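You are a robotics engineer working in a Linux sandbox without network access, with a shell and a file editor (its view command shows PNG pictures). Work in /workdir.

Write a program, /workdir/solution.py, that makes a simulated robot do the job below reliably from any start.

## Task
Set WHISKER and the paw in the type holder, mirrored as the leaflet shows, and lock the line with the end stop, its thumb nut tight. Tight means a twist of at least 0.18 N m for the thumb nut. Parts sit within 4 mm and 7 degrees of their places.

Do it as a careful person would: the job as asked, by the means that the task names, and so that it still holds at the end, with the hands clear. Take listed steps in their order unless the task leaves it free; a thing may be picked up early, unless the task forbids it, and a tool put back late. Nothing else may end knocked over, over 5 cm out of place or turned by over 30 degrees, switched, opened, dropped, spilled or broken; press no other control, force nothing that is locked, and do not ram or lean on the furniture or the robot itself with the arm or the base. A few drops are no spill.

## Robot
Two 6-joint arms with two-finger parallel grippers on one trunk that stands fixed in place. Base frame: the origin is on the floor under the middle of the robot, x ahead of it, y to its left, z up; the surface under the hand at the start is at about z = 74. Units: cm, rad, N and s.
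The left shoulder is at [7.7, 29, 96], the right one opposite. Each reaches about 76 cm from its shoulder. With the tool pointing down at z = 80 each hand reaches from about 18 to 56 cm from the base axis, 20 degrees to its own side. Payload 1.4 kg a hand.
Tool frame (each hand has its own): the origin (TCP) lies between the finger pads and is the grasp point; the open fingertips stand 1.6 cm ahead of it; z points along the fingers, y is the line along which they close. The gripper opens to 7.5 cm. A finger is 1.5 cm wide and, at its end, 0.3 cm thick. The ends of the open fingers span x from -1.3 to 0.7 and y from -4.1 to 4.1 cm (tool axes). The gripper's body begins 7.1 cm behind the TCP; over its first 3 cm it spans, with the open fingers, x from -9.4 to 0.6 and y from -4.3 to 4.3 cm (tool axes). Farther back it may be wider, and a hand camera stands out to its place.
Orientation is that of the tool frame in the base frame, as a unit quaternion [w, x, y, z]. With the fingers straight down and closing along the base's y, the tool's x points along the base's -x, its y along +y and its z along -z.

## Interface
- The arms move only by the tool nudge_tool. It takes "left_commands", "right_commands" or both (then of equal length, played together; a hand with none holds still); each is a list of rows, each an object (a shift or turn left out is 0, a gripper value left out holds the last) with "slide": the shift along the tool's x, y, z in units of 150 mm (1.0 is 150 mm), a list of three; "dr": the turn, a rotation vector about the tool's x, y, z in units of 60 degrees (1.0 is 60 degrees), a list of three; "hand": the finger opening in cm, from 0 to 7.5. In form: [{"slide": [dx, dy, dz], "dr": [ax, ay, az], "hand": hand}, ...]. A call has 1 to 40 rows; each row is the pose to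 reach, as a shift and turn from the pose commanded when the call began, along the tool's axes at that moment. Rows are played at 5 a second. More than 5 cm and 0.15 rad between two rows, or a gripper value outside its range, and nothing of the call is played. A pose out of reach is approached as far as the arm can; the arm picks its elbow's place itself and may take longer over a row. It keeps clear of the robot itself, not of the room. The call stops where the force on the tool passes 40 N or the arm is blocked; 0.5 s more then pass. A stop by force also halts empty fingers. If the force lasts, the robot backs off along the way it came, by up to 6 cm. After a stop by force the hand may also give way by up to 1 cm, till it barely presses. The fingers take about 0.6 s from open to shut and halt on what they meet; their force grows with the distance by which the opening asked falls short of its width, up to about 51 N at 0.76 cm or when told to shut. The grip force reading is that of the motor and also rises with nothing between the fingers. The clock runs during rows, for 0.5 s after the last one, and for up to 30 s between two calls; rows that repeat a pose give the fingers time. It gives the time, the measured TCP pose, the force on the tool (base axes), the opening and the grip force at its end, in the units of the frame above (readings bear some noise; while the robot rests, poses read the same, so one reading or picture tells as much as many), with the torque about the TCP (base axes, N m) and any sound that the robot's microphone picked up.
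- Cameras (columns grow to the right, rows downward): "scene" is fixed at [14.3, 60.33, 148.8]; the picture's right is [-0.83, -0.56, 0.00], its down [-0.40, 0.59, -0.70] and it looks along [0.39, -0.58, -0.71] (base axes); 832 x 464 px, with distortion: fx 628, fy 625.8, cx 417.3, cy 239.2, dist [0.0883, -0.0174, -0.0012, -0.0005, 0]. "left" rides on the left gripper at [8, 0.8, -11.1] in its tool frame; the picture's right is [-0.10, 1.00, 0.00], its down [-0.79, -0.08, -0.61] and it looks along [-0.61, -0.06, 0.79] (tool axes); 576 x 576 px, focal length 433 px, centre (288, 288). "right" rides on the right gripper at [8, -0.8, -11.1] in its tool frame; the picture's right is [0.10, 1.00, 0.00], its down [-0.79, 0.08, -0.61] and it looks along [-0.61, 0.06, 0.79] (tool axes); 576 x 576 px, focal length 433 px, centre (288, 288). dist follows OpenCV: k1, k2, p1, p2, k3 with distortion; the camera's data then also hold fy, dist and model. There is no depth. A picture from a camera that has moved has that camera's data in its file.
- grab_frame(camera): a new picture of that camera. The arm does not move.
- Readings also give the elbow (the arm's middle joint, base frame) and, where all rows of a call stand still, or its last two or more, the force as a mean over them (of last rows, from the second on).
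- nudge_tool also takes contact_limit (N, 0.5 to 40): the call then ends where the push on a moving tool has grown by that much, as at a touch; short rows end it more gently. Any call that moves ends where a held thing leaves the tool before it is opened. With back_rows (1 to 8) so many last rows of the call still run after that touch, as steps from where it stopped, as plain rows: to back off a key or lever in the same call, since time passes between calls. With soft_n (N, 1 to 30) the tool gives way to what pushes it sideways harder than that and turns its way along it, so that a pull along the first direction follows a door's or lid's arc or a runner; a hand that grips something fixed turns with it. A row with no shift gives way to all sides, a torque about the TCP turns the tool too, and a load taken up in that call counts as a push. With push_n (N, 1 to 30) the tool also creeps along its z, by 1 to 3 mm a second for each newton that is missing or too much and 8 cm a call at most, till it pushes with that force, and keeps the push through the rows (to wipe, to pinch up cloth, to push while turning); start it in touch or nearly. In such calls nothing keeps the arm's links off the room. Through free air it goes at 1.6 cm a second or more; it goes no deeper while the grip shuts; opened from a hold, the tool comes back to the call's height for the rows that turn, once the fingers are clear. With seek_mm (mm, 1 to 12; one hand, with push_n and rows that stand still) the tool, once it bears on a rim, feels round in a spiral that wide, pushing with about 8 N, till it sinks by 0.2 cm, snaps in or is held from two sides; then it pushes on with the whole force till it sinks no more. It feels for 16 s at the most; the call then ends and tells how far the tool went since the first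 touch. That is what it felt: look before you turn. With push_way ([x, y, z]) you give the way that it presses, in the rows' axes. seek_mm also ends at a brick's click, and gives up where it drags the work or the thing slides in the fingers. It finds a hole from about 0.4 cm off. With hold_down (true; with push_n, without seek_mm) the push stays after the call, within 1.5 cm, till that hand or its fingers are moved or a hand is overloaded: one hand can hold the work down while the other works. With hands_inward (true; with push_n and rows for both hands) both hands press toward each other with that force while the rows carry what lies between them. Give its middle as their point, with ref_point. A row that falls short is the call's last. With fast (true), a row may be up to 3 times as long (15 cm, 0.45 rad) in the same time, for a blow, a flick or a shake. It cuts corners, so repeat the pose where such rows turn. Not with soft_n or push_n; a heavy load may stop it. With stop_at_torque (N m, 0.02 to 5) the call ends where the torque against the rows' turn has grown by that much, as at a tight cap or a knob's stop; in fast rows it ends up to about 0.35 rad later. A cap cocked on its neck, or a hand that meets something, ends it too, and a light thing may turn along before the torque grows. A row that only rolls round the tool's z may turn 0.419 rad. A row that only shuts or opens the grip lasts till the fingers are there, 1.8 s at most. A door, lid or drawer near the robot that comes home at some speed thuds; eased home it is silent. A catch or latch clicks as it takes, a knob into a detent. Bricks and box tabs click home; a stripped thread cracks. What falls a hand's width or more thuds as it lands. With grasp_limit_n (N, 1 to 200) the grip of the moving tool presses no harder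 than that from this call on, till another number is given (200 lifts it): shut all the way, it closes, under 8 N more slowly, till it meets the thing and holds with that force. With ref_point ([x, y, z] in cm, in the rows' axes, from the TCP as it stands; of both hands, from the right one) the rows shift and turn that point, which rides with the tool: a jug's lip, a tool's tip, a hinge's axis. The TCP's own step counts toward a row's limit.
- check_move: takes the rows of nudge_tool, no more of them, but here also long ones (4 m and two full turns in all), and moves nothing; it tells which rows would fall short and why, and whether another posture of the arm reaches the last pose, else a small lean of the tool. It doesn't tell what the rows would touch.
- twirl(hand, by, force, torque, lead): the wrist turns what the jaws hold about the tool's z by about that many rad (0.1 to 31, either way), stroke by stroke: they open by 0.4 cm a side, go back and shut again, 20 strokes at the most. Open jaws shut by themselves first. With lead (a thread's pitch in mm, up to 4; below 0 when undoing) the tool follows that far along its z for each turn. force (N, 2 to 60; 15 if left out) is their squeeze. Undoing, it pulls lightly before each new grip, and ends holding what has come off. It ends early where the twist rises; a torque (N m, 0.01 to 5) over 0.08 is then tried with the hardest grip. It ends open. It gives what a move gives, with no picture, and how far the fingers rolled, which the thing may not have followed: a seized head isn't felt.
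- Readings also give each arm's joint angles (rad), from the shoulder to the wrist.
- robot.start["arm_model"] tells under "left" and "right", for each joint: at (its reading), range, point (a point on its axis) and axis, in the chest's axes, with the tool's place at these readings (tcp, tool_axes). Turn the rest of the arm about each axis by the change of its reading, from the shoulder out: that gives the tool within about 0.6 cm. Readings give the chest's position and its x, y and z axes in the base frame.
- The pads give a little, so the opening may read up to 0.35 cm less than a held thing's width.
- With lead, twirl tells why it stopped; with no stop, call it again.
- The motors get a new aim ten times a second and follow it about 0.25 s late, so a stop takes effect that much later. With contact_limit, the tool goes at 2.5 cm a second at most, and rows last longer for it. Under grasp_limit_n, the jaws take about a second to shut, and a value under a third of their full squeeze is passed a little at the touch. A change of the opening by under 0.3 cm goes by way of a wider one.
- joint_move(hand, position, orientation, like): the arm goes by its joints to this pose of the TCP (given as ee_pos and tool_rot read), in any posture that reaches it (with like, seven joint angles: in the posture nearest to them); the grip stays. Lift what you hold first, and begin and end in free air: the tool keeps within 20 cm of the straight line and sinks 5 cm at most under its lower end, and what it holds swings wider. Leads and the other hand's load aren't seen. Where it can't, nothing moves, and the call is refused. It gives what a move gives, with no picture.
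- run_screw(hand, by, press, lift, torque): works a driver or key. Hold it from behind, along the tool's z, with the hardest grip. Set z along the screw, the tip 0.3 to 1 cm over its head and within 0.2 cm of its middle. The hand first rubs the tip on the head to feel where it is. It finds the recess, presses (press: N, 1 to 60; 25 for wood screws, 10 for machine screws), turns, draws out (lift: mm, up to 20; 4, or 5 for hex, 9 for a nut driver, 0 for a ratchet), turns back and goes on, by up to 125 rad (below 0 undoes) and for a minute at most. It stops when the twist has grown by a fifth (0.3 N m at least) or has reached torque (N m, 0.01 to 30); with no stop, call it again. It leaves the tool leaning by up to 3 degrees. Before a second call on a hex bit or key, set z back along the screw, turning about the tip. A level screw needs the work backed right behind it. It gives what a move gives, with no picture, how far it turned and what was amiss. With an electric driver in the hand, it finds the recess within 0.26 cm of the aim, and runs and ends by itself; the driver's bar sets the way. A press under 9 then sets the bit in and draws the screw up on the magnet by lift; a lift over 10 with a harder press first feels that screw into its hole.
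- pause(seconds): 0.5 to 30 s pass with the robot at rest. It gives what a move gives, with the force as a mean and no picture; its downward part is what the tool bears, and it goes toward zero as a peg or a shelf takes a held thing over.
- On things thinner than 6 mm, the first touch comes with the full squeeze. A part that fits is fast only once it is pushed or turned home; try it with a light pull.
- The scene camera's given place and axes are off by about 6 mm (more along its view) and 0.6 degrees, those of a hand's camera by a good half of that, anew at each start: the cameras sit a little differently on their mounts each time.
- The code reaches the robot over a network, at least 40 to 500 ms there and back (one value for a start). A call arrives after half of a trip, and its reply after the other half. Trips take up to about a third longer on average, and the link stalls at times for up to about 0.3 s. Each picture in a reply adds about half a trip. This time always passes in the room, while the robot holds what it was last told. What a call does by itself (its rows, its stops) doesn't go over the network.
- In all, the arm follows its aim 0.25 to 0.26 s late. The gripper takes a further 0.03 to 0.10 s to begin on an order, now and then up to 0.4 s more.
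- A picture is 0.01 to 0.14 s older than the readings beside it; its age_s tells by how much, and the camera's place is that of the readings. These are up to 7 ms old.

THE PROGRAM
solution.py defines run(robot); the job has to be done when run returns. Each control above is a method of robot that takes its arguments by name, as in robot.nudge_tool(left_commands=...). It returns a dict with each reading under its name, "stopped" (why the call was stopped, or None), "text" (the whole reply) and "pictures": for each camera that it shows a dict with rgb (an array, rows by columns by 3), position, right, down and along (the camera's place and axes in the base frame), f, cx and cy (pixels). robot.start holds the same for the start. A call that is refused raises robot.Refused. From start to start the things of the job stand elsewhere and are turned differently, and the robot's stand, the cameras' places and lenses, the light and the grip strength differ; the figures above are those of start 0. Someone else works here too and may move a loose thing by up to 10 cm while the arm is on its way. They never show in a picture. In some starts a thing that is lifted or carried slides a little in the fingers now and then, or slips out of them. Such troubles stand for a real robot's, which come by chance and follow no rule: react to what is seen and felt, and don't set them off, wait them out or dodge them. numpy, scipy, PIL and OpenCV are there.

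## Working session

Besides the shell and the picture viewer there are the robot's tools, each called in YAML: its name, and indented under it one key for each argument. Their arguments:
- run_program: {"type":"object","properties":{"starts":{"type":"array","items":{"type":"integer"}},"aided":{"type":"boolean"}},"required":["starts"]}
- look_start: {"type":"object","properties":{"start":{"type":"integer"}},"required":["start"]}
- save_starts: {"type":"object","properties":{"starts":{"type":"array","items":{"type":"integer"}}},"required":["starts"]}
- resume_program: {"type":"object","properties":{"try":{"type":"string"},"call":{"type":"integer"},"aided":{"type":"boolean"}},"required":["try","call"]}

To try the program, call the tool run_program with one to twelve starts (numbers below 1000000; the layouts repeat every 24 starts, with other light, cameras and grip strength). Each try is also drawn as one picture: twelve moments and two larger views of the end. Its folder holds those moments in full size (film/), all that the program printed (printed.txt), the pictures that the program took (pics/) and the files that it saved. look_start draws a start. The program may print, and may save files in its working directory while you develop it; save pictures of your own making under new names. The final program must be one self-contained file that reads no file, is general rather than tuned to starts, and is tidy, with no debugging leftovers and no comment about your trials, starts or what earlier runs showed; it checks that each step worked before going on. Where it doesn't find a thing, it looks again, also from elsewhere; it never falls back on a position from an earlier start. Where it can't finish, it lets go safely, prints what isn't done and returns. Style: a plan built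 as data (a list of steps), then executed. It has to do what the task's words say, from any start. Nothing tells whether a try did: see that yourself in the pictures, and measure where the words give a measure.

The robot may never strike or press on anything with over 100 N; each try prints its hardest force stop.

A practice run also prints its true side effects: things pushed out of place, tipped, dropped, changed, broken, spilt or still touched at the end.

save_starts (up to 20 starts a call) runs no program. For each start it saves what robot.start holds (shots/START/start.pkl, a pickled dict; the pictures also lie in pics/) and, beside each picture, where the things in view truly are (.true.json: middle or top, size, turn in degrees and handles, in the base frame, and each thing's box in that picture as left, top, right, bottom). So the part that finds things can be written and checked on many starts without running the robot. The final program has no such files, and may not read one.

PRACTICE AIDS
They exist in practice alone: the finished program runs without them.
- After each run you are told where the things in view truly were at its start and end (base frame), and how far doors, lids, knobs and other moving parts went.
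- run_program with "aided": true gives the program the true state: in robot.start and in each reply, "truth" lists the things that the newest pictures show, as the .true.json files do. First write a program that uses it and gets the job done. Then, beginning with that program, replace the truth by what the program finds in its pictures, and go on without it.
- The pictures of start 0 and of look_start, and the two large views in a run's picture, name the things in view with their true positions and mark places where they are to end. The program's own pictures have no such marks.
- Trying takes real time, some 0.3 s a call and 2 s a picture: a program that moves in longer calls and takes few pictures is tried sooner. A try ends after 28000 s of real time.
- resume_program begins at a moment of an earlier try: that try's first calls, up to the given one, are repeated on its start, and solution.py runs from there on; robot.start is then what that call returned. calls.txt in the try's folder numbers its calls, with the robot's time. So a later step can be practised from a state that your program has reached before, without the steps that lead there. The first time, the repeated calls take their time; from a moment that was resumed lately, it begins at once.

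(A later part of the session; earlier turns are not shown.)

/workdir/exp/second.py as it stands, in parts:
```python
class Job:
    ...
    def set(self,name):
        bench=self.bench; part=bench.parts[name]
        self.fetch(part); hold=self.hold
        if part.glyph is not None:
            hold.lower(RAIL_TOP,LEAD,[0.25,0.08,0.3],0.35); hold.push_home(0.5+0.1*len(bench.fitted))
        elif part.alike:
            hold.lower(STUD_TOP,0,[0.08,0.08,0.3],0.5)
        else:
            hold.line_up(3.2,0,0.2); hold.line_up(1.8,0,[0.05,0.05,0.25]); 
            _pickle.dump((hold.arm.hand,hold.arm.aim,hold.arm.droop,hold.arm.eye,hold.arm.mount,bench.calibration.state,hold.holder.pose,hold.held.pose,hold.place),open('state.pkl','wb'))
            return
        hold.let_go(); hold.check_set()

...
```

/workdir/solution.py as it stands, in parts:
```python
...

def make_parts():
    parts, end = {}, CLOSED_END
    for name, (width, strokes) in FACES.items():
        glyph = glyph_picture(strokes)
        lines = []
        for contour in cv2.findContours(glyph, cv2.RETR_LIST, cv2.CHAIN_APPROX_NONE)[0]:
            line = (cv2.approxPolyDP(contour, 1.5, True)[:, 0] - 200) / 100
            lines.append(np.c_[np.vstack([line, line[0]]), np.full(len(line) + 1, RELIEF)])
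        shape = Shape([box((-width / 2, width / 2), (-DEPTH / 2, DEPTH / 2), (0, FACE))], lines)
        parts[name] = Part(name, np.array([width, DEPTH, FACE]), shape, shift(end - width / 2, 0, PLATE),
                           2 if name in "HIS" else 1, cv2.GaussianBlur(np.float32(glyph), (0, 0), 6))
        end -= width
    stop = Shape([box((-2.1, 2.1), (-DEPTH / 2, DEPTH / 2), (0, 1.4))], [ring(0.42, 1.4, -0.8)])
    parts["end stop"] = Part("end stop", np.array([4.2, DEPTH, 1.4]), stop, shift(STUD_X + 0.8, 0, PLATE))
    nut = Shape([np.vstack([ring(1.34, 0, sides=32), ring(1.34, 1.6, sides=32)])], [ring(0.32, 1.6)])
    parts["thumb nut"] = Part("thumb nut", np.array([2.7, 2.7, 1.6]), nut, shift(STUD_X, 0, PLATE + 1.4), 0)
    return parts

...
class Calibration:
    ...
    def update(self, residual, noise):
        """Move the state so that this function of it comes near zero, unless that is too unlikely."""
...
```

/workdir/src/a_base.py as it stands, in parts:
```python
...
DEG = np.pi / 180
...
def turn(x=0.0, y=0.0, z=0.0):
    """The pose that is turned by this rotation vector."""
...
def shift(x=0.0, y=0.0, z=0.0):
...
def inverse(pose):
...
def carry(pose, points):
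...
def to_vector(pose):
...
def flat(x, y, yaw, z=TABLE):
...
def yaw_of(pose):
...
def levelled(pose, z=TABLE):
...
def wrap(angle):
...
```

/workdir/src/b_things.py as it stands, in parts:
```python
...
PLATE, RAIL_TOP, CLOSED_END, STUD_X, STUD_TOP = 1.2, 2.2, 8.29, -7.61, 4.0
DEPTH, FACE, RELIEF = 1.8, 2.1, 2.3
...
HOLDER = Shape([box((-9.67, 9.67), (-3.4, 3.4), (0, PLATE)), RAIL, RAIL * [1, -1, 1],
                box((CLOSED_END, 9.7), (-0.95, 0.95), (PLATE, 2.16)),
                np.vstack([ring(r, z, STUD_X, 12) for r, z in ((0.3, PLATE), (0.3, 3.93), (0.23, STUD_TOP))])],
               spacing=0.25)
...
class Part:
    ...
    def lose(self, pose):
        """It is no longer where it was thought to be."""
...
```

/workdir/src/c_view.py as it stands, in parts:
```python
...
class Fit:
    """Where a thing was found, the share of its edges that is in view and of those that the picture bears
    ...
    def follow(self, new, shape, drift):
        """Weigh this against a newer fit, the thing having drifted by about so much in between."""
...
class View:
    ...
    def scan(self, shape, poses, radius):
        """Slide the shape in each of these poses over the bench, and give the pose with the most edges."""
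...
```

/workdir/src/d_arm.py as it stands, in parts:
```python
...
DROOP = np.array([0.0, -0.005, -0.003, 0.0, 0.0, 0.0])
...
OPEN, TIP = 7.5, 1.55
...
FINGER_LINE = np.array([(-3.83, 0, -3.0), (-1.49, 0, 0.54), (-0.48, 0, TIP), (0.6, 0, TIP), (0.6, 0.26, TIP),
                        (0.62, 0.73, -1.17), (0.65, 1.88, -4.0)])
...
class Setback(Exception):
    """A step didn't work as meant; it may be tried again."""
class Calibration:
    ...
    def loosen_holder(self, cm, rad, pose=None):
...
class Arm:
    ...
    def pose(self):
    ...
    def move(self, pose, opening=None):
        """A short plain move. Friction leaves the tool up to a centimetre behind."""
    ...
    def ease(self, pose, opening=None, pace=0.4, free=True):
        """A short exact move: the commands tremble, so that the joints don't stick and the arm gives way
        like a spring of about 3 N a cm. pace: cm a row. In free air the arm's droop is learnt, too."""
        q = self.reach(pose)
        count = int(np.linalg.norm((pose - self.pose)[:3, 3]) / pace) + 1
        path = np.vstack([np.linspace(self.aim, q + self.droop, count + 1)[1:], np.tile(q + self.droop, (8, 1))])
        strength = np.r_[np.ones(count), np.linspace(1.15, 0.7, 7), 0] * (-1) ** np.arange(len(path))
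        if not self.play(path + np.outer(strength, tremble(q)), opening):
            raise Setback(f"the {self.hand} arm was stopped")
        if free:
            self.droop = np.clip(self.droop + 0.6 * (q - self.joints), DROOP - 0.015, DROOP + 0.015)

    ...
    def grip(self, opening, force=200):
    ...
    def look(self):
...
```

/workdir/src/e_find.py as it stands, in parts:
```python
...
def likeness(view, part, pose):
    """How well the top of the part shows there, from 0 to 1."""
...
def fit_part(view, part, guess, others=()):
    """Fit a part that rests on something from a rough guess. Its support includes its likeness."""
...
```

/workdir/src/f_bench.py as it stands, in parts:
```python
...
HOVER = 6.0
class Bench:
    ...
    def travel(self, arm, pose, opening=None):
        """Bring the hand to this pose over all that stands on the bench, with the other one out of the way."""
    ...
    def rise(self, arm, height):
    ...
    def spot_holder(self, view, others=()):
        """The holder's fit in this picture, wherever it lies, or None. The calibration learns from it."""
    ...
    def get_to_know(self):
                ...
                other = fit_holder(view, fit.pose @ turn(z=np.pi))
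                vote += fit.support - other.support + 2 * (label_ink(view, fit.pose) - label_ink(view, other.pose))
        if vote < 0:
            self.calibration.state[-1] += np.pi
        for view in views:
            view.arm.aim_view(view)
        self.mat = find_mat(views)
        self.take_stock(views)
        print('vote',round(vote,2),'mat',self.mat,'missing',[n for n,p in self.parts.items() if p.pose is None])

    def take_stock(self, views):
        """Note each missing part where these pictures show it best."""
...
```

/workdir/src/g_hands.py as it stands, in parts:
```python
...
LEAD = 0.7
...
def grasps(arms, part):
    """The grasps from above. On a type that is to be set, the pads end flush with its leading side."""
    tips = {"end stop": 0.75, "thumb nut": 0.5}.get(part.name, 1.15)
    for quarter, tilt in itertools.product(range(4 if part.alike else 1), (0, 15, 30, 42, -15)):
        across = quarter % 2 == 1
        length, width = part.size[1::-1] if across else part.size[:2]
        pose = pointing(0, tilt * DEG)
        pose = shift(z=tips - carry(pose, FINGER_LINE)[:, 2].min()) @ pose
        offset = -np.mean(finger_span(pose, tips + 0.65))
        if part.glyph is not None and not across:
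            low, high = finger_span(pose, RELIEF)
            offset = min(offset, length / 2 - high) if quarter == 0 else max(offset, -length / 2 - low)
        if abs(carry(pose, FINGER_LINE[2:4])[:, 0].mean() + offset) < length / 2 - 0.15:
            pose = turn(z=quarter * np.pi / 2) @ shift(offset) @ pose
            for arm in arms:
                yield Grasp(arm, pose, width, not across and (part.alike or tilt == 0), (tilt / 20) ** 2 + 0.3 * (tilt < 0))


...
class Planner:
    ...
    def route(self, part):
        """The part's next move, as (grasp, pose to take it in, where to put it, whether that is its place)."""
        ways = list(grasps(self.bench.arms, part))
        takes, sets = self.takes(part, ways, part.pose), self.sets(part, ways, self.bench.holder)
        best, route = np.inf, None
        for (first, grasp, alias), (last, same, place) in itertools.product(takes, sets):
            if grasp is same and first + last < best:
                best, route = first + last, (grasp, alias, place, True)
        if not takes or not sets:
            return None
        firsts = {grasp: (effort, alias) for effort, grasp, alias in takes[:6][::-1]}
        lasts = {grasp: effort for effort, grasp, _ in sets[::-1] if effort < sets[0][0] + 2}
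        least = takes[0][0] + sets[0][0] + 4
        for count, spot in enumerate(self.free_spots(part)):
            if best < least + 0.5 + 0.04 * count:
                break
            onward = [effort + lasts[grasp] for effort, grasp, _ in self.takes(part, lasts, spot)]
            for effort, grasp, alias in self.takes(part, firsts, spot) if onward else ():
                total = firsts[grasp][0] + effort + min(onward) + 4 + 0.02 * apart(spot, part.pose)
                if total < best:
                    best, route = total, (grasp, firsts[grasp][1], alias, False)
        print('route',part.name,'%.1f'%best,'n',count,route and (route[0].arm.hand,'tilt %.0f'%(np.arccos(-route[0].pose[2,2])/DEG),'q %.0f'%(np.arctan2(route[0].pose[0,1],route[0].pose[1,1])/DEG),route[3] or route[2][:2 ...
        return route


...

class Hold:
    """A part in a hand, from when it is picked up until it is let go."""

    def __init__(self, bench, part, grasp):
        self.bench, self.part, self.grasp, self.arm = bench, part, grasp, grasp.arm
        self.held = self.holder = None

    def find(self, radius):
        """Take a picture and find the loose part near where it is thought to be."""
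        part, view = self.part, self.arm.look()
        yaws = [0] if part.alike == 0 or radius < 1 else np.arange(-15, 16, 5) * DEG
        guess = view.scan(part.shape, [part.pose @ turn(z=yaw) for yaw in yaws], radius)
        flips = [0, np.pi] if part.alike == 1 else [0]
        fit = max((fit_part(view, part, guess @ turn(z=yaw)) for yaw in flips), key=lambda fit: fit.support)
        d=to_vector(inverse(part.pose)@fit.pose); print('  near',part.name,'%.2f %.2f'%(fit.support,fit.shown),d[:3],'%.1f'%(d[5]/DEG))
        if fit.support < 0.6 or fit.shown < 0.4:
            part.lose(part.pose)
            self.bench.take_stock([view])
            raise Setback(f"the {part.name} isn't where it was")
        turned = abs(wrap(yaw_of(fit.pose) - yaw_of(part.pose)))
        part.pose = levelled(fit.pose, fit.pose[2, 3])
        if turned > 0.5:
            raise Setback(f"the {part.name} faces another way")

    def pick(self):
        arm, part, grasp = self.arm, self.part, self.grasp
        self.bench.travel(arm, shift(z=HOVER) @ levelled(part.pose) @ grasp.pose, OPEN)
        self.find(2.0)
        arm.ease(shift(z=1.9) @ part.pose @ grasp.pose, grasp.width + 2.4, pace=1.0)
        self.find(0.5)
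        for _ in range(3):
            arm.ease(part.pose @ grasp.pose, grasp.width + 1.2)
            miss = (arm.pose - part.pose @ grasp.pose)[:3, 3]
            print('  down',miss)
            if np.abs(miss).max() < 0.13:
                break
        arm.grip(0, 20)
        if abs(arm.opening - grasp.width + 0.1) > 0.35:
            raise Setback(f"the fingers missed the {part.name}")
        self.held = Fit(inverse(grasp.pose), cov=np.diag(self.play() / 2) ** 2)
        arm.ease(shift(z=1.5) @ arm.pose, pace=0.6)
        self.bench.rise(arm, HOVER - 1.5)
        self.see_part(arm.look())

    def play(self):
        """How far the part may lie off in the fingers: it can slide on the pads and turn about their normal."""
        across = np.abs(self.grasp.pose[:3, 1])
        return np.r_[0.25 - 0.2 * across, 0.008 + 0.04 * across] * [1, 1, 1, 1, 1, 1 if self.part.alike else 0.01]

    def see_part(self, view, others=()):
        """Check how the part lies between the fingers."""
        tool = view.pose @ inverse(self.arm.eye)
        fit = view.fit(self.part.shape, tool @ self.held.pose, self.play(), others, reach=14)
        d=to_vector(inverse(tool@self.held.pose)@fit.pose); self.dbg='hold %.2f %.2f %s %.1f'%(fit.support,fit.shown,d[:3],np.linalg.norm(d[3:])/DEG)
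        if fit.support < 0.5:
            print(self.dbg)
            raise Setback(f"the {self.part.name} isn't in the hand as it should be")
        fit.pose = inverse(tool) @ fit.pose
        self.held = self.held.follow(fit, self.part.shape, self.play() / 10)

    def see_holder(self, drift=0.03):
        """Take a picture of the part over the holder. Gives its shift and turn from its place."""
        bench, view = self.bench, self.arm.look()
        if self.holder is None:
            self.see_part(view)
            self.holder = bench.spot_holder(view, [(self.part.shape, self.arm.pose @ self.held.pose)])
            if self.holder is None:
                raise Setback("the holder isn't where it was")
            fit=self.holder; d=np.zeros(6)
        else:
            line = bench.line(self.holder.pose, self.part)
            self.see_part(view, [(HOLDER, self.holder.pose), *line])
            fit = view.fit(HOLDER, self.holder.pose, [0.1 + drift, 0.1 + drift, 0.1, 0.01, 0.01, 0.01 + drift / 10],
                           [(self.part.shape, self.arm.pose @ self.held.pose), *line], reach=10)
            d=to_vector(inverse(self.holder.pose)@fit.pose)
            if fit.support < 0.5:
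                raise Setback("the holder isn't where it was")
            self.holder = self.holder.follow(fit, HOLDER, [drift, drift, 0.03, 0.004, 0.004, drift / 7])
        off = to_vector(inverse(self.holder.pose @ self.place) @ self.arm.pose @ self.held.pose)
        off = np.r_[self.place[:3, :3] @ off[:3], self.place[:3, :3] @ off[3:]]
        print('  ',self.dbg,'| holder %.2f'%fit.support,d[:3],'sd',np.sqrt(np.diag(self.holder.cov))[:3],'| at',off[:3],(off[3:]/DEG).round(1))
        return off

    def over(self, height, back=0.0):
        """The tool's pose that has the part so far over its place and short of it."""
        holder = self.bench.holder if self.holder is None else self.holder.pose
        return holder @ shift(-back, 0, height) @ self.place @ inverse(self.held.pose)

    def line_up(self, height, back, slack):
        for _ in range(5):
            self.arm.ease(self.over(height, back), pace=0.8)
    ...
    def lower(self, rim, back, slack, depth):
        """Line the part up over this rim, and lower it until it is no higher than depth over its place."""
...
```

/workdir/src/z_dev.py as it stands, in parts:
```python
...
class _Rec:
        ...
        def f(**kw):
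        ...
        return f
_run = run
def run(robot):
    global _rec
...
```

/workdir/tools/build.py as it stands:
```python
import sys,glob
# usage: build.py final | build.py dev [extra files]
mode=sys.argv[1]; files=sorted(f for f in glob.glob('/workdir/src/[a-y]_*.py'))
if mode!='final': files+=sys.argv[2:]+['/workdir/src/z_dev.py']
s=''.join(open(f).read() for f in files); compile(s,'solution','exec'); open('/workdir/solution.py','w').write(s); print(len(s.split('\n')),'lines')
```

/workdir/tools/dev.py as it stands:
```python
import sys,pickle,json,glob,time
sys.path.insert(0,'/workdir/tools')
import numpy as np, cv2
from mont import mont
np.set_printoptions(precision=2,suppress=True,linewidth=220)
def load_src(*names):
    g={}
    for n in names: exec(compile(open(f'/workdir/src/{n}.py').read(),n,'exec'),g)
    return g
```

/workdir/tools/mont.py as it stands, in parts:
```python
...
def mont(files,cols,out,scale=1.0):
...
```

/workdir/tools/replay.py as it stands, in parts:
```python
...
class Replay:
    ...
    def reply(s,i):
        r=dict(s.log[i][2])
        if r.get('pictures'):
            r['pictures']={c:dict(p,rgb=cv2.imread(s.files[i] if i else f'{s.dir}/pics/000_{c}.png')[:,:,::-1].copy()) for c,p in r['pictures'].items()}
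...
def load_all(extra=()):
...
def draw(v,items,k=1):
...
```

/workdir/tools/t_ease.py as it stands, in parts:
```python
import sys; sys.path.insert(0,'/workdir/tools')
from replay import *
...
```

```bash
cd /workdir && python3 - <<'E'
p='src/d_arm.py'; s=open(p).read()
s=s.replace('np.tile(q + self.droop, (8, 1))','np.tile(q + self.droop, (11, 1))')
s=s.replace('np.r_[np.ones(count), np.linspace(1.15, 0.7, 7), 0]','np.r_[np.full(count, 1.3), np.linspace(1.5, 0.6, 10), 0]')
s=s.replace('self.droop + 0.6 * (q - self.joints), DROOP - 0.015, DROOP + 0.015','self.droop + 0.3 * (q - self.joints), DROOP - 0.01, DROOP + 0.01')
open(p,'w').write(s)

p='src/f_bench.py'; s=open(p).read()
s=s.replace("p.pose is None])\n","p.pose is None]) #D\n")
open(p,'w').write(s)

p='src/g_hands.py'; s=open(p).read()
s=s.replace("offset = min(offset, length / 2 - high) if quarter == 0 else max(offset, -length / 2 - low)","offset = min(offset, length / 2 - 0.12 - high) if quarter == 0 else max(offset, 0.12 - length / 2 - low)")
s=s.replace("+ offset) < length / 2 - 0.15:","+ offset) < length / 2 - 0.05:")
s=s.replace("On a type that is to be set, the pads end flush with its leading side.","On a type that is to be set, the pads stay behind its leading side.")
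a=s.index("class Hold:")
s=s[:a]+'''class Hold:
    """A part in a hand, from when it is picked up until it is let go."""

    def __init__(self, bench, part, grasp):
        self.bench, self.part, self.grasp, self.arm = bench, part, grasp, grasp.arm
        self.held = self.holder = None

    def find(self, radius):
        """Take a picture and find the loose part near where it is thought to be."""
        part, view = self.part, self.arm.look()
        yaws = [0] if part.alike == 0 or radius < 1 else np.arange(-15, 16, 5) * DEG
        guess = view.scan(part.shape, [part.pose @ turn(z=yaw) for yaw in yaws], radius)
        flips = [0, np.pi] if part.alike == 1 else [0]
        fit = max((fit_part(view, part, guess @ turn(z=yaw)) for yaw in flips), key=lambda fit: fit.support)
        d=to_vector(inverse(part.pose)@fit.pose); print('  near',part.name,'%.2f %.2f'%(fit.support,fit.shown),d[:3],'%.1f'%(d[5]/DEG),'z %.2f'%fit.pose[2,3]) #D
        if fit.support < 0.6 or fit.shown < 0.4:
            part.lose(part.pose)
            self.bench.take_stock([view])
            raise Setback(f"the {part.name} isn't where it was")
        turned = abs(wrap(yaw_of(fit.pose) - yaw_of(part.pose)))
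        part.pose = levelled(fit.pose, fit.pose[2, 3])
        if turned > 0.5:
            raise Setback(f"the {part.name} faces another way")

    def pick(self):
        arm, part, grasp = self.arm, self.part, self.grasp
        self.bench.travel(arm, shift(z=HOVER) @ levelled(part.pose) @ grasp.pose, OPEN)
        self.find(2.0)
        arm.ease(shift(z=1.9) @ part.pose @ grasp.pose, grasp.width + 2.4, pace=1.0)
        self.find(0.5)
        for _ in range(3):
            arm.ease(part.pose @ grasp.pose, grasp.width + 1.2)
            miss = (arm.pose - part.pose @ grasp.pose)[:3, 3]
            print('  down',miss) #D
            if np.abs(miss).max() < 0.16:
                break
        arm.grip(0, 20)
        if abs(arm.opening - grasp.width + 0.1) > 0.35:
            raise Setback(f"the fingers missed the {part.name}")
        self.held = Fit(inverse(grasp.pose), cov=np.diag(self.play()) ** 2)
        arm.ease(shift(z=1.5) @ arm.pose, pace=0.6)
        self.bench.rise(arm, HOVER - 1.5)
        self.see_part(arm.look())
        print('  ',self.dbg) #D

    def play(self):
        """How far the part may lie off in the fingers: it can slide on the pads and turn about their normal."""
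        across = np.abs(self.grasp.pose[:3, 1])
        return np.r_[0.25 - 0.2 * across, 0.008 + 0.04 * across] * [1, 1, 1, 1, 1, 1 if self.part.alike else 0.01]

    def see_part(self, view, others=()):
        """Check how the part lies between the fingers."""
        tool = view.pose @ inverse(self.arm.eye)
        fit = view.fit(self.part.shape, tool @ self.held.pose, self.play(), others, reach=14)
        d=to_vector(inverse(tool@self.held.pose)@fit.pose); self.dbg='hold %.2f %.2f %s %.1f'%(fit.support,fit.shown,d[:3],np.linalg.norm(d[3:])/DEG) #D
        if fit.support < 0.5:
            print(self.dbg) #D
            raise Setback(f"the {self.part.name} isn't in the hand as it should be")
        fit.pose = inverse(tool) @ fit.pose
        self.held = self.held.follow(fit, self.part.shape, self.play() / 10)

    def see_holder(self, drift=0.03):
        """Take a picture of the part over the holder. Gives its shift and turn from its place."""
        bench, view = self.bench, self.arm.look()
        if self.holder is None:
            self.see_part(view)
            self.holder = bench.spot_holder(view, [(self.part.shape, self.arm.pose @ self.held.pose)])
            if self.holder is None:
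                raise Setback("the holder isn't where it was")
            fit=self.holder; d=np.zeros(6) #D
        else:
            line = bench.line(self.holder.pose, self.part)
            self.see_part(view, [(HOLDER, self.holder.pose), *line])
            fit = view.fit(HOLDER, self.holder.pose, [0.1 + drift, 0.1 + drift, 0.1, 0.01, 0.01, 0.01 + drift / 10],
                           [(self.part.shape, self.arm.pose @ self.held.pose), *line], reach=10)
            d=to_vector(inverse(self.holder.pose)@fit.pose) #D
            if fit.support < 0.5:
                raise Setback("the holder isn't where it was")
            self.holder = self.holder.follow(fit, HOLDER, [drift, drift, 0.03, 0.004, 0.004, drift / 7])
        off = to_vector(inverse(self.holder.pose @ self.place) @ self.arm.pose @ self.held.pose)
        off = np.r_[self.place[:3, :3] @ off[:3], self.place[:3, :3] @ off[3:]]
        print('  ',self.dbg,'| holder %.2f'%fit.support,d[:3],'sd %.2f'%np.sqrt(self.holder.cov[0,0]),'| at',off[:3],(off[3:]/DEG).round(1),TRUE(self.part,off)) #D
        return off

    def over(self, x, y, z):
        """The tool's pose that has the part so far from its place, along the holder's axes."""
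        holder = self.bench.holder if self.holder is None else self.holder.pose
        return holder @ shift(x, y, z) @ self.place @ inverse(self.held.pose)

    def line_up(self, goal, slack):
        for _ in range(4):
            self.arm.ease(self.over(*goal), pace=0.8)
            off = self.see_holder()
            if np.all(np.abs(off[:3] - goal) < slack) and np.abs(off[3:]).max() < 1.5 * DEG:
                return

    def approach(self, place):
        self.place = place
        self.bench.travel(self.arm, self.over(0, 0, HOVER - place[2, 3]))
        self.see_holder()

    def enter(self, x, rim, slack):
        """Line the part up over this rim and bring it past it. While it rests on the rim, steer it over."""
        height = rim - self.place[2, 3]
        for _ in range(3):
            self.line_up([x, 0, height + 0.7], slack)
            aim = np.array([x, 0.0])
            for _ in range(3):
                self.arm.ease(self.over(*aim, height - 0.7), pace=0.25, free=False)
                off = self.see_holder(0.08)
                if off[2] < height - 0.32:
                    return
                aim -= np.clip(1.3 * (off[:2] - [x, 0]), -0.35, 0.35)
        raise Setback(f"the {self.part.name} doesn't go in")

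    def seat(self, x):
        """Lower the part in the channel till it or the fingertips rest, and shift it to x."""
        tips = carry(inverse(self.held.pose), FINGER_LINE)[:, 2].min()
        height = max(0.0, RAIL_TOP - PLATE - tips)
        for depth in (0, 0.6, 1.2):
            self.arm.ease(self.over(x, 0, height - depth), pace=0.25, free=False)
            if self.see_holder(0.15)[2] < height + 0.35:
                return
        raise Setback(f"the {self.part.name} sticks in the channel")

    def let_go(self):
        arm = self.arm
        arm.ease(arm.pose, free=False)
        arm.grip(arm.opening + 1.0)
        self.held = None
        arm.ease(shift(z=1.8) @ arm.pose, pace=0.6)
        arm.move(shift(z=3.5) @ arm.pose, OPEN)

    def put(self, spot):
        """Put the part down on the mat."""
        arm, part = self.arm, self.part
        self.bench.travel(arm, shift(z=HOVER) @ spot @ inverse(self.held.pose))
        self.see_part(arm.look())
        goal = spot @ inverse(self.held.pose)
        arm.ease(shift(z=1.3) @ goal, pace=1.0)
        for depth in (0.6, 1.2, 1.8):
            arm.ease(shift(z=-depth) @ goal, pace=0.3, free=False)
            print('  put',depth,(arm.pose-goal)[:3,3]) #D
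            if arm.pose[2, 3] > goal[2, 3] - depth + 0.3:
                break
        part.pose = arm.pose @ self.held.pose
        part.pose = levelled(part.pose, part.pose[2, 3])
        self.let_go()
        self.find(1.0)

    def check_set(self):
        bench, part = self.bench, self.part
        bench.calibration.loosen_holder(0.2, 0.02)
        bench.fitted[part] = part.place
        view = self.arm.look()
        fit = bench.spot_holder(view)
        others = [(HOLDER, fit.pose), *bench.line(fit.pose, part)]
        own = max((view.fit(part.shape, fit.pose @ shift(x) @ part.place, [0.15, 0.05, 0.05, 0.005, 0.005, 0.02], others, reach=5) for x in (0, -0.3, -0.6)), key=lambda f: f.support)
        e=to_vector(inverse(fit.pose@part.place)@own.pose); print('  SET',part.name,'%.2f %.2f %.2f'%(own.support,likeness(view,part,own.pose),fit.support),e[:3],e[3:]/DEG,TRUE(part,e)) #D
        bench.fitted[part] = shift(min(e[0],0)) @ part.place
'''
s=s.replace("route[3] or route[2][:2,3]))\n","route[3] or route[2][:2,3])) #D\n")
open(p,'w').write(s)

p='src/z_dev.py'; s=open(p).read()
s=s.replace("_run = run\n",'''def TRUE(part, off):
    try: log = _rec.log
    except NameError: return ''
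    T = {}
    for _, _, r in log[-3:]:
        for t in r.get('truth') or []: T[t['name']] = t
    n = part.name if part.glyph is None else f'brass {part.name.lower()} type'
    if n not in T or 'type holder' not in T: return ''
    h, t = T['type holder'], T[n]
    p = carry(inverse(flat(*h['centre'][:2], h['yaw'] * DEG) @ part.place), t['centre']) - [0, 0, (RELIEF if part.glyph is not None else part.size[2]) / 2]
    return f'| err {off[:3] - p}'
_run = run
''')
open(p,'w').write(s)

p='tools/build.py'; s=open(p).read()
s=s.replace("s=''.join(open(f).read() for f in files);","s=''.join(l for f in files for l in open(f) if mode!='final' or not l.rstrip().endswith('#D'));")
open(p,'w').write(s)

p='exp/second.py'; s=open(p).read()
a=s.index("        if part.glyph is not None:"); b=s.index("            _pickle")
s=s[:a]+'''        if part.glyph is not None:
            gap=min([0]+[(place-p.place)[0,3] for p,place in list(bench.fitted.items())[-1:]])
            hold.line_up([gap-LEAD,0,3.0],0.35); hold.enter(gap-LEAD,RAIL_TOP,[0.25,0.12,0.3]); hold.seat(0.5+0.1*len(bench.fitted))
        elif part.alike:
            hold.line_up([0,0,4.5],0.35); hold.enter(0,STUD_TOP,[0.1,0.1,0.3]); hold.seat(0)
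        else:
            hold.line_up([0,0,3.2],0.2); hold.line_up([0,0,2.0],[0.07,0.07,0.25]); 
'''+s[b:]
open(p,'w').write(s)
E
python3 tools/build.py dev exp/second.py
```

```text
1377 lines
```

run_program:
  starts: [21]
  aided: true

```text
start 21: the program ran to its end; ended at 778 s after 328 calls; force stops 0; side effects: type stop is still touched; picture: runs/014_start21/film.png
truly, at the start (base frame, cm): type holder middle [38.4, 5.7, 76.0], turned 86.0 degrees; brass w type middle [34.5, 26.0, 75.1], turned -138.0 degrees; brass h type middle [28.1, 30.1, 75.1], turned 163.0 degrees; brass i type middle [47.0, -0.1, 75.1], turned -28.0 degrees; brass s type middle [48.4, 10.2, 75.1], turned 89.0 degrees; brass k type middle [28.3, 1.3, 75.1], turned 82.0 degrees; brass e type middle [51.3, -4.1, 75.1], turned -80.0 degrees; brass r type middle [42.5, 20.0, 75.1], turned -58.0 degrees; brass paw type middle [28.8, 17.8, 75.1], turned 66.0 degrees; end stop middle [53.6, 16.9, 74.7], turned 2.0 degrees; thumb nut middle [42.0, -15.8, 74.8], turned 135.0 degrees; black leather ring middle [39.8, 34.0, 74.6], turned -90.0 degrees; steel pommel middle [47.3, 33.5, 74.6], turned -90.0 degrees; red leather ring middle [39.8, 40.5, 74.6], turned -90.0 degrees; collar middle [30.3, -27.8, 74.8], turned 110.0 degrees; brown leather ring middle [47.3, 40.5, 74.6], turned -90.0 degrees
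truly, at the end (base frame, cm): type holder middle [38.5, 5.7, 76.0], turned 85.0 degrees; brass w type middle [39.0, 12.9, 76.3], turned 85.0 degrees; brass h type middle [38.8, 10.9, 76.3], turned 85.0 degrees; brass i type middle [38.7, 9.5, 76.3], turned -95.0 degrees; brass s type middle [38.7, 8.3, 76.3], turned 85.0 degrees; brass k type middle [38.5, 6.8, 76.3], turned 85.0 degrees; brass e type middle [38.4, 5.3, 76.3], turned 85.0 degrees; brass r type middle [38.3, 3.9, 76.3], turned 85.0 degrees; brass paw type middle [38.2, 2.1, 76.3], turned 85.0 degrees; end stop middle [37.8, -1.1, 78.2], turned 85.0 degrees; thumb nut middle [42.0, -15.8, 74.8], turned 135.0 degrees; order box right front ear middle [33.0, -42.7, 74.1], turned to -0.0 degrees (shut 90.0, open 0.0); collar middle [30.3, -27.8, 74.8], turned 110.0 degrees; purse middle [38.1, -27.8, 74.9], turned -86.0 degrees; key case middle [45.4, -27.8, 74.9], turned -95.0 degrees; order box right side middle [33.0, -53.9, 74.1], turned to 0.0 degrees (shut 90.0, open 0.0)
truly, parts that move: order box wall top turns from 90 (shut) to 0 (open) degrees: -0 at the start, -0 to -0 on the way, -0 at the end; order box front wall turns from 90 (shut) to 0 (open) degrees: -0 at the start, -0 to -0 on the way, -0 at the end; order box inner wall turns from 90 (shut) to 0 (open) degrees: -0 at the start, -0 to -0 on the way, -0 at the end; order box right front ear turns from 90 (shut) to 0 (open) degrees: -0 at the start, -0 to -0 on the way, -0 at the end; order box right side turns from 90 (shut) to 0 (open) degrees: 0 at the start, 0 to 0 on the way, 0 at the end
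95 1.00 [ 0.05 -0.2  -0.  ] -0.8 z 74.00
  near end stop 0.96 1.00 [ 0.1  -0.19 -0.03] 0.1 z 73.97
  down [-0.02  0.04 -0.17]
  down [-0.   -0.04  0.01]
   hold 0.90 0.73 [-0.02 -0.04 -0.15] 1.7
  put 0.6 [ 0.23 -0.08  0.14]
  near end stop 0.94 1.00 [ 0.09 -0.11  0.04] -0.2 z 74.18
route end stop 0.1 n 0 ('left', 'tilt 0', 'q -180', True)
  near end stop 0.94 1.00 [ 0.25  0.03 -0.01] -0.7 z 74.17
  near end stop 0.91 1.00 [-0.08  0.07  0.  ] 0.4 z 74.17
  down [ 0.12 -0.11  0.18]
  down [-0.01 -0.05  0.03]
   hold 0.90 0.62 [ 0.06  0.   -0.03] 0.4
   hold 0.90 0.62 [0.   0.   0.01] 0.1 | holder 0.75 [0. 0. 0.] sd 0.10 | at [ 0.13 -0.33  5.79] [-2.8  1.4  2.4] | err [0.11 0.06 0.39]
   hold 0.94 0.62 [-0.   -0.01 -0.  ] 0.3 | holder 0.79 [ 0.03 -0.09  0.05] sd 0.08 | at [0.13 0.22 4.27] [ 0.2 -0.3 -0.3] | err [0.35 0.14 0.47]
   hold 0.84 0.62 [-0.    0.01  0.  ] 0.2 | holder 0.81 [-0.04  0.06  0.02] sd 0.07 | at [0.01 0.01 3.45] [ 0.  -0.1  0. ] | err [0.21 0.12 0.45]
   hold 0.90 0.62 [-0.   -0.01 -0.  ] 0.3 | holder 0.81 [-0.04 -0.03  0.03] sd 0.07 | at [0.05 0.06 2.17] [0.  0.1 0.1] | err [0.27 0.07 0.37]
   hold 0.77 0.40 [0.15 0.06 0.2 ] 0.9 | holder 0.75 [0.17 0.01 0.  ] sd 0.05 | at [-0.16  0.05  0.68] [ 0.2 -0.   0.4] | err [0.04 0.16 0.48]
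   hold 0.72 0.40 [0.18 0.03 0.22] 1.3 | holder 0.76 [ 0.1  -0.06 -0.03] sd 0.05 | at [-0.13  0.07  0.63] [-0.6  0.1 -0.2] | err [0.09 0.08 0.43]
   hold 0.78 0.40 [0.2  0.   0.25] 1.5 | holder 0.76 [ 0.07 -0.01 -0.06] sd 0.05 | at [-0.17  0.06  0.65] [-0.6 -0.2  0.1] | err [0.05 0.07 0.45]
SETBACK the end stop sticks in the channel
HELD 1.78
Traceback (most recent call last):
  File "solution.py", line 1334, in run
    job.set(name); break
    ~~~~~~~^^^^^^
  File "solution.py", line 1322, in set
    hold.line_up([0,0,4.5],0.35); hold.enter(0,STUD_TOP,[0.1,0.1,0.3]); hold.seat(0)
                                                                        ~~~~~~~~~^^^
  File "solution.py", line 1245, in seat
    raise Setback(f"the {self.part.name} sticks in the channel")
<run_path>.Setback: the end stop sticks in the channel

During handling of the above exception, another exception occurred:

Traceback (most recent call last):
  File "solution.py", line 1374, in run
    try: _run(_rec)
         ~~~~^^^^^^
  File "solution.py", line 1336, in run
    print('SETBACK',e); job.recover()
                        ~~~~~~~~~~~^^
  File "solution.py", line 1313, in recover
    raise RuntimeError('held')
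RuntimeError: held
```

```bash
cd /workdir && grep -v "^  down\|^  near" runs/014_start21/printed.txt | cut -c1-200 | head -90
```

```text
vote 1.68 mat [ 26.75  59.75 -19.    26.5 ] missing []
route W 0.3 n 0 ('left', 'tilt 0', 'q -180', True)
   hold 0.96 0.69 [-0.05  0.01 -0.05] 0.1
   hold 1.00 0.73 [-0.08  0.   -0.47] 2.2 | holder 0.80 [0. 0. 0.] sd 0.03 | at [0.08 0.06 5.01] [-2.3  3.6  3.1] | err [0.04 0.15 0.26]
   hold 0.98 0.73 [-0.01  0.   -0.02] 0.1 | holder 0.83 [ 0.03 -0.03  0.05] sd 0.02 | at [-0.82  0.08  2.77] [ 0.3  0.3 -0.2] | err [0.04 0.24 0.32]
   hold 0.95 0.74 [ 0.03 -0.01  0.04] 0.2 | holder 0.84 [ 0.04 -0.04  0.08] sd 0.02 | at [-0.79  0.01  1.38] [ 0.2  0.1 -0.1] | err [0.07 0.17 0.33]
   hold 0.98 0.65 [ 0. -0.  0.] 0.1 | holder 0.86 [-0.   -0.01  0.07] sd 0.02 | at [-0.66  0.18  1.63] [ 0.2  0.1 -0. ] | err [0.11 0.23 0.28]
   hold 0.97 0.65 [-0. -0. -0.] 0.1 | holder 0.85 [ 0.11 -0.06  0.07] sd 0.02 | at [-0.88  0.17  1.82] [ 0.1 -0.1 -0.1] | err [0.09 0.24 0.27]
   hold 0.97 0.65 [ 0.02 -0.01  0.03] 0.1 | holder 0.84 [-0.07  0.    0.04] sd 0.02 | at [-0.67  0.01  1.71] [0.1 0.1 0.1] | err [-0.01  0.26  0.26]
   hold 0.97 0.60 [-0.02 -0.   -0.  ] 0.4 | holder 0.85 [ 0.04 -0.06  0.03] sd 0.02 | at [-0.65  0.02  0.29] [ 0.  -0.   0.1] | err [0.01 0.17 0.24]
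   hold 0.96 0.51 [-0.04  0.   -0.03] 0.6 | holder 0.84 [ 0.06 -0.06 -0.02] sd 0.02 | at [0.03 0.03 0.24] [ 0.   0.9 -0. ] | err [0.09 0.23 0.19]
  SET W 0.95 0.92 0.84 [ 0.02 -0.02  0.01] [-0.06  0.06  0.19] | err [ 0.08 -0.04  0.06]
route H 0.2 n 0 ('left', 'tilt 0', 'q -180', True)
   hold 0.97 0.64 [0.1  0.01 0.19] 0.3
   hold 0.97 0.67 [-0.01 -0.   -0.11] 3.0 | holder 0.82 [0. 0. 0.] sd 0.02 | at [ 0.2  -0.    5.33] [-0.7  1.2  2. ] | err [-0.08  0.02  0.28]
   hold 0.97 0.66 [-0.08  0.01 -0.1 ] 1.3 | holder 0.81 [ 0.07 -0.09  0.11] sd 0.01 | at [-0.69  0.04  2.62] [ 0.3  0.3 -0.2] | err [-0.07  0.04  0.17]
   hold 0.96 0.67 [-0.06  0.   -0.07] 0.8 | holder 0.83 [ 0.07 -0.01  0.01] sd 0.01 | at [-0.75  0.15  3.  ] [ 0.2  0.3 -0.2] | err [-0.02  0.06  0.15]
   hold 0.98 0.59 [-0.02 -0.02 -0.  ] 0.7 | holder 0.81 [-0.07  0.01  0.07] sd 0.01 | at [-0.57  0.03  1.38] [0.1 0.2 0.3] | err [0.04 0.13 0.13]
   hold 0.97 0.59 [-0.01 -0.01  0.  ] 0.4 | holder 0.83 [0.05 0.01 0.05] sd 0.01 | at [-0.76  0.01  1.8 ] [ 0.1  0.2 -0.1] | err [-0.04  0.11  0.15]
   hold 0.97 0.53 [-0.01  0.    0.01] 0.4 | holder 0.80 [-0.   -0.1   0.06] sd 0.01 | at [-0.59  0.05  0.23] [-0.1 -0.1  0.1] | err [0.02 0.14 0.08]
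   hold 0.95 0.50 [-0.06  0.01 -0.05] 0.7 | holder 0.78 [ 0.08 -0.06  0.04] sd 0.02 | at [-0.03  0.06  0.14] [-0.3  1.2 -0.3] | err [-0.    0.01  0.09]
  SET H 0.97 0.86 0.84 [-0.12 -0.02 -0.02] [ 0.2  -0.02  0.28] | err [-0.09 -0.07  0.03]
route I 1.3 n 0 ('left', 'tilt 15', 'q -180', True)
   hold 0.93 0.67 [0.29 0.01 0.06] 0.4
   hold 0.92 0.67 [0.04 0.01 0.05] 0.4 | holder 0.79 [0. 0. 0.] sd 0.09 | at [0.38 0.53 4.33] [ 1.4 -1.9  1.4] | err [0.15 0.08 0.08]
   hold 0.93 0.67 [0.03 0.   0.03] 0.3 | holder 0.83 [0.16 0.08 0.  ] sd 0.03 | at [-0.9  -0.09  3.07] [-0.3 -0.3  0.2] | err [-0.19  0.04  0.02]
   hold 0.94 0.67 [-0.02  0.   -0.02] 0.1 | holder 0.80 [-0.03  0.01  0.  ] sd 0.04 | at [-0.8   0.08  1.67] [-0.3  0.2 -0.1] | err [-0.16 -0.    0.02]
   hold 0.79 0.48 [-0.06 -0.01 -0.03] 0.8 | holder 0.81 [ 0.05 -0.04 -0.01] sd 0.02 | at [-0.87  0.11  0.36] [-0.2  0.1 -0. ] | err [-0.14  0.04  0.01]
   hold 0.91 0.46 [ 0.   -0.01  0.03] 0.8 | holder 0.80 [ 0.12 -0.06 -0.02] sd 0.02 | at [-0.18  0.05  0.11] [-0.2  1.7 -0.7] | err [-0.15  0.02 -0.04]
  SET I 0.97 0.76 0.86 [-0.04  0.   -0.02] [-0.01  0.03 -0.11] | err [-0.01 -0.03  0.03]
route S 0.3 n 0 ('left', 'tilt 0', 'q -180', True)
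   hold 0.97 0.67 [ 0.    0.01 -0.11] 0.2
   hold 0.98 0.67 [-0.01  0.01 -0.04] 0.3 | holder 0.76 [0. 0. 0.] sd 0.02 | at [0.17 0.23 4.07] [ 1.4 -2.9 -0.8] | err [-0.06  0.29  0.12]
   hold 1.00 0.67 [-0.03  0.   -0.05] 0.1 | holder 0.80 [ 0.13 -0.   -0.04] sd 0.02 | at [-0.84  0.12  3.07] [0.2 0.1 0. ] | err [-0.16  0.05  0.02]
   hold 0.97 0.67 [-0.    0.02 -0.01] 0.4 | holder 0.80 [0.02 0.01 0.01] sd 0.02 | at [-0.81 -0.1   1.66] [-0.1  0.3 -0.1] | err [-0.14  0.03  0.01]
   hold 0.96 0.56 [ 0.01 -0.01  0.03] 0.2 | holder 0.76 [-0.02  0.02  0.03] sd 0.07 | at [-0.76  0.02  0.28] [0.3 0.3 0. ] | err [-0.18  0.05  0.03]
   hold 0.96 0.49 [-0.02  0.   -0.  ] 0.4 | holder 0.75 [ 0.07 -0.08  0.  ] sd 0.02 | at [-0.14  0.06  0.05] [-0.   1.9 -0.3] | err [-0.06  0.04 -0.  ]
  SET S 0.97 0.79 0.85 [-0.08 -0.04  0.  ] [ 0.03  0.   -0.5 ] | err [ 0.1  -0.05  0.05]
route K 0.3 n 0 ('left', 'tilt 0', 'q -180', True)
   hold 0.97 0.66 [ 0.02  0.02 -0.  ] 0.3
   hold 0.99 0.58 [ 0.01 -0.    0.01] 0.2 | holder 0.82 [0. 0. 0.] sd 0.16 | at [ 0.01 -0.02  5.46] [-1.   1.5  1.2] | err [0.19 0.   0.11]
   hold 0.97 0.66 [-0.01  0.   -0.01] 0.1 | holder 0.82 [-0.03 -0.03  0.15] sd 0.11 | at [-0.83  0.11  2.73] [ 0.4 -0.4 -0.2] | err [0.16 0.1  0.08]
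   hold 0.97 0.58 [ 0.01 -0.01  0.01] 0.3 | holder 0.81 [-0.06  0.01  0.05] sd 0.09 | at [-0.86 -0.05  1.5 ] [ 0.1 -0.2 -0. ] | err [ 0.12  0.04 -0.05]
   hold 0.95 0.56 [-0.01  0.01 -0.01] 0.2 | holder 0.80 [ 0.08  0.03 -0.01] sd 0.10 | at [-0.89  0.06  0.31] [0.3 0.1 0.2] | err [ 0.01  0.04 -0.04]
   hold 0.96 0.42 [-0.05  0.01 -0.05] 0.4 | holder 0.83 [ 0.12 -0.1   0.02] sd 0.02 | at [0.02 0.04 0.08] [ 0.1  1.5 -0.4] | err [ 0.01  0.04 -0.07]
  SET K 0.97 0.89 0.82 [-0.13 -0.02 -0.02] [0.13 0.01 0.55] | err [-0.05 -0.01  0.03]
route E 6.3 n 27 ('right', 'tilt 15', 'q -90', array([30.38, 13.15]))
   hold 0.80 0.48 [-0.04  0.31  0.27] 0.6
  put 0.6 [0.13 0.11 0.14]
route E 0.4 n 0 ('left', 'tilt 0', 'q -180', True)
   hold 0.97 0.65 [-0.07  0.03 -0.08] 0.3
   hold 0.97 0.64 [-0.    0.   -0.01] 0.2 | holder 0.80 [0. 0. 0.] sd 0.12 | at [-0.54 -0.38  5.27] [-1.2  1.7 -2.7] | err [-0.01 -0.2   0.02]
   hold 0.96 0.64 [-0.03  0.   -0.06] 0.3 | holder 0.78 [-0.14  0.    0.06] sd 0.09 | at [-0.77 -0.07  2.7 ] [ 0.3 -0.7  0.6] | err [-0.13  0.02 -0.05]
   hold 0.95 0.65 [-0.03  0.01 -0.06] 0.2 | holder 0.81 [-0.14 -0.1  -0.  ] sd 0.08 | at [-0.85  0.12  1.56] [ 0.3 -0.1 -0.2] | err [0.   0.03 0.01]
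   hold 0.98 0.64 [-0.03  0.   -0.06] 0.2 | holder 0.79 [-0.15  0.05 -0.01] sd 0.07 | at [-0.76 -0.12  1.67] [ 0.1 -0.2  0.3] | err [-0.03  0.07 -0.08]
   hold 0.96 0.64 [-0.02 -0.   -0.03] 0.1 | holder 0.81 [-0.07  0.   -0.03] sd 0.06 | at [-0.72  0.06  1.67] [ 0.2 -0.2  0.1] | err [ 0.03  0.06 -0.08]
   hold 0.95 0.49 [-0.03  0.   -0.03] 0.3 | holder 0.82 [-0.   -0.06 -0.02] sd 0.08 | at [-0.8   0.06  0.21] [0.  0.3 0. ] | err [ 0.05  0.06 -0.04]
   hold 0.98 0.44 [-0.08  0.01 -0.09] 0.4 | holder 0.84 [ 0.08 -0.03 -0.02] sd 0.09 | at [-0.03  0.08  0.07] [-0.3  2.3 -0.4] | err [ 0.    0.12 -0.08]
  SET E 0.97 0.80 0.86 [-0.12 -0.03 -0.01] [ 0.12 -0.02  0.42] | err [0.02 0.01 0.04]
route R 4.5 n 9 ('left', 'tilt 0', 'q -90', array([42.85, 19.52]))
   hold 0.92 0.45 [0.03 0.1  0.24] 0.5
  put 0.6 [ 0.19 -0.02 -0.18]
route R 0.2 n 0 ('left', 'tilt 0', 'q -180', True)
   hold 0.98 0.57 [0.03 0.   0.03] 0.5
   hold 0.97 0.57 [ 0. -0.  0.] 0.2 | holder 0.79 [0. 0. 0.] sd 0.11 | at [ 0.32 -0.06  5.46] [-0.9  0.7  2. ] | err [0.16 0.08 0.01]
   hold 1.00 0.57 [-0.01  0.   -0.03] 0.2 | holder 0.81 [ 0.07 -0.08  0.07] sd 0.07 | at [-0.92  0.15  2.62] [ 0.4 -0.2 -0.4] | err [0.14 0.1  0.07]
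   hold 1.00 0.57 [-0.    0.   -0.01] 0.2 | holder 0.80 [ 0.04 -0.02  0.03] sd 0.06 | at [-0.74  0.02  3.03] [0.  0.  0.1] | err [ 0.11  0.04 -0.02]
   hold 0.98 0.65 [-0.01  0.02 -0.02] 0.2 | holder 0.82 [0.03 0.01 0.03] sd 0.06 | at [-0.75  0.08  1.51] [ 0.2 -0.2 -0.1] | err [0.1  0.01 0.06]
   hold 0.98 0.45 [ 0.02 -0.02 -0.12] 2.7 | holder 0.78 [-0.12  0.09  0.02] sd 0.06 | at [-0.72  0.05  0.14] [0.1 2.5 0.1] | err [0.12 0.08 0.09]
   hold 1.00 0.35 [-0.1   0.01 -0.11] 0.5 | holder 0.81 [ 0.23 -0.1   0.02] sd 0.07 | at [0.11 0.07 0.06] [-0.1  1.8 -0.5] | err [0.16 0.02 0.01]
  SET R 0.95 0.84 0.80 [-0.13 -0.01 -0.01] [ 0.22 -0.03 -0.04] | err [0.02 0.06 0.04]
route paw 0.3 n 0 ('left', 'tilt 0', 'q -180', True)
   hold 0.96 0.63 [-0.13  0.03  0.  ] 0.4
   hold 0.95 0.55 [ 0.01 -0.01  0.02] 0.1 | holder 0.75 [0. 0. 0.] sd 3.16 | at [-0.02 -0.69  5.42] [-1.3  1.7 -1.2] | err [-0.16 -0.19 -0.03]
   hold 0.96 0.55 [-0.01  0.   -0.02] 0.1 | holder 0.74 [-0.03 -0.1   0.04] sd 0.08 | at [-0.86  0.25  2.72] [ 0.5 -0.1 -0.1] | err [0.07 0.04 0.07]
   hold 0.96 0.55 [0.01 0.   0.01] 0.1 | holder 0.76 [-0.11 -0.09  0.05] sd 0.06 | at [-0.81  0.12  1.43] [ 0.4 -0.1  0.1] | err [ 0.    0.1  -0.02]
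   hold 0.93 0.42 [-0.05  0.   -0.04] 0.6 | holder 0.76 [-0.05  0.03 -0.03] sd 0.06 | at [-0.72  0.09  0.3 ] [ 0.1 -0.1  0.1] | err [0.09 0.07 0.05]
   hold 0.96 0.41 [-0.05  0.01 -0.06] 0.2 | holder 0.79 [ 0.14 -0.09 -0.01] sd 0.07 | at [0.1  0.06 0.07] [-0.3  2.  -0.8] | err [0.1  0.07 0.02]
  SET paw 0.93 0.91 0.83 [-0.11 -0.    0.  ] [0.18 0.   0.44] | err [-0.    0.01  0.05]
route end stop 5.2 n 6 ('left', 'tilt 0', 'q 90', array([29.71, 16.44]))
   hold 0.90 0.73 [-0.02 -0.04 -0.15] 1.7
  put 0.6 [ 0.23 -0.08  0.14]
route end stop 0.1 n 0 ('left', 'tilt 0', 'q -180', True)
   hold 0.90 0.62 [ 0.06  0.   -0.03] 0.4
   hold 0.90 0.62 [0.   0.   0.01] 0.1 | holder 0.75 [0. 0. 0.] sd 0.10 | at [ 0.13 -0.33  5.79] [-2.8  1.4  2.4] | err [0.11 0.06 0.39]
   hold 0.94 0.62 [-0.   -0.01 -0.  ] 0.3 | holder 0.79 [ 0.03 -0.09  0.05] sd 0.08 | at [0.13 0.22 4.27] [ 0.2 -0.3 -0.3] | err [0.35 0.14 0.47]
   hold 0.84 0.62 [-0.    0.01  0.  ] 0.2 | holder 0.81 [-0.04  0.06  0.02] sd 0.07 | at [0.01 0.01 3.45] [ 0.  -0.1  0. ] | err [0.21 0.12 0.45]
   hold 0.90 0.62 [-0.   -0.01 -0.  ] 0.3 | holder 0.81 [-0.04 -0.03  0.03] sd 0.07 | at [0.05 0.06 2.17] [0.  0.1 0.1] | err [0.27 0.07 0.37]
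   hold 0.77 0.40 [0.15 0.06 0.2 ] 0.9 | holder 0.75 [0.17 0.01 0.  ] sd 0.05 | at [-0.16  0.05  0.68] [ 0.2 -0.   0.4] | err [0.04 0.16 0.48]
   hold 0.72 0.40 [0.18 0.03 0.22] 1.3 | holder 0.76 [ 0.1  -0.06 -0.03] sd 0.05 | at [-0.13  0.07  0.63] [-0.6  0.1 -0.2] | err [0.09 0.08 0.43]
```

```bash
cd /workdir && cat > tools/rerun.py <<'E'
# replays a run with its own solution.py; records every fit -> /tmp/fits_<run>.pkl
import sys; sys.path.insert(0,'/workdir/tools')
from replay import *
import types,io,contextlib
R=Replay(sys.argv[1]); m=types.ModuleType('sol'); sys.modules['sol']=m; g=m.__dict__
os.chdir('/tmp'); exec(compile(open(R.dir+'/solution.py').read(),'solution.py','exec'),g)
names={}; mp=g['make_parts']
def make():
    P=mp(); names.update({id(p.shape):n for n,p in P.items()}); return P
g['make_parts']=make; names[id(g['HOLDER'])]='holder'
rec=[]; fit0=g['View'].fit; look0=g['Arm'].look
def look(s):
    v=look0(s); v.call=R.i; return v
def fit(s,shape,pose,*a,**k):
    f=fit0(s,shape,pose,*a,**k); C=np.linalg.inv(s.pose)
    rec.append(dict(call=getattr(s,'call',None),name=names.get(id(shape),'?'),cam=s.pose.copy(),guess=C@pose,seen=C@f.pose,support=f.support,shown=f.shown,cov=f.cov,eye=s.arm.eye,opening=s.arm.opening,hand=s.arm.hand)); return f
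g['View'].fit=fit; g['Arm'].look=look
with contextlib.redirect_stdout(io.StringIO()) as out:
    try: g['run'](R)
    except Diverged as e: print('diverged',e)
print(out.getvalue()[-300:],R.i,len(R.log))
pickle.dump(rec,open('/tmp/fits_'+os.path.basename(R.dir)+'.pkl','wb'))
E
cat > tools/show.py <<'E'
# show.py run call[,call..] [crop x0,y0,x1,y1] [k]
import sys; sys.path.insert(0,'/workdir/tools')
from replay import *
from mont import mont
g=load_all(); P=g['make_parts'](); S={n:p.shape for n,p in P.items()}; S['holder']=g['HOLDER']
R=Replay(sys.argv[1]); f='/tmp/fits_'+os.path.basename(R.dir)+'.pkl'; rec=pickle.load(open(f,'rb')) if os.path.exists(f) else []
x0,y0,x1,y1=map(int,sys.argv[3].split(',')) if len(sys.argv)>3 else (0,0,576,576); k=int(sys.argv[4]) if len(sys.argv)>4 else 1
ims=[]
for c in map(int,sys.argv[2].split(',')):
    while c not in R.files: c+=1
    pic=list(R.reply(c)['pictures'].values())[0]; v=g['View'](pic,np.eye(4))
    last={r['name']:r for r in rec if r['call']==c and r['name'] in S}
    im=draw(v,[(S[n],r['seen'],(0,255,0) if n=='holder' else (255,0,255)) for n,r in last.items()],k)[y0*k:y1*k,x0*k:x1*k].copy()
    cv2.putText(im,str(c)+' '+' '.join('%s %.2f'%(n,r['support']) for n,r in last.items()),(3,14),0,0.45,(0,255,255),1); ims.append(im)
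mont(ims,min(len(ims),max(1,2000//ims[0].shape[1])),'/workdir/view/a.png')
E
time python3 tools/rerun.py 014_start21; python3 tools/show.py 014_start21 300,315,321 200,120,400,360 3
```

```text
l last):
  File "solution.py", line 1374, in run
    try: _run(_rec)
         ~~~~^^^^^^
  File "solution.py", line 1336, in run
    print('SETBACK',e); job.recover()
                        ~~~~~~~~~~~^^
  File "solution.py", line 1313, in recover
    raise RuntimeError('held')
RuntimeError: held

 328 329
real	0m22.638s
user	0m41.198s
sys	0m0.392s
```

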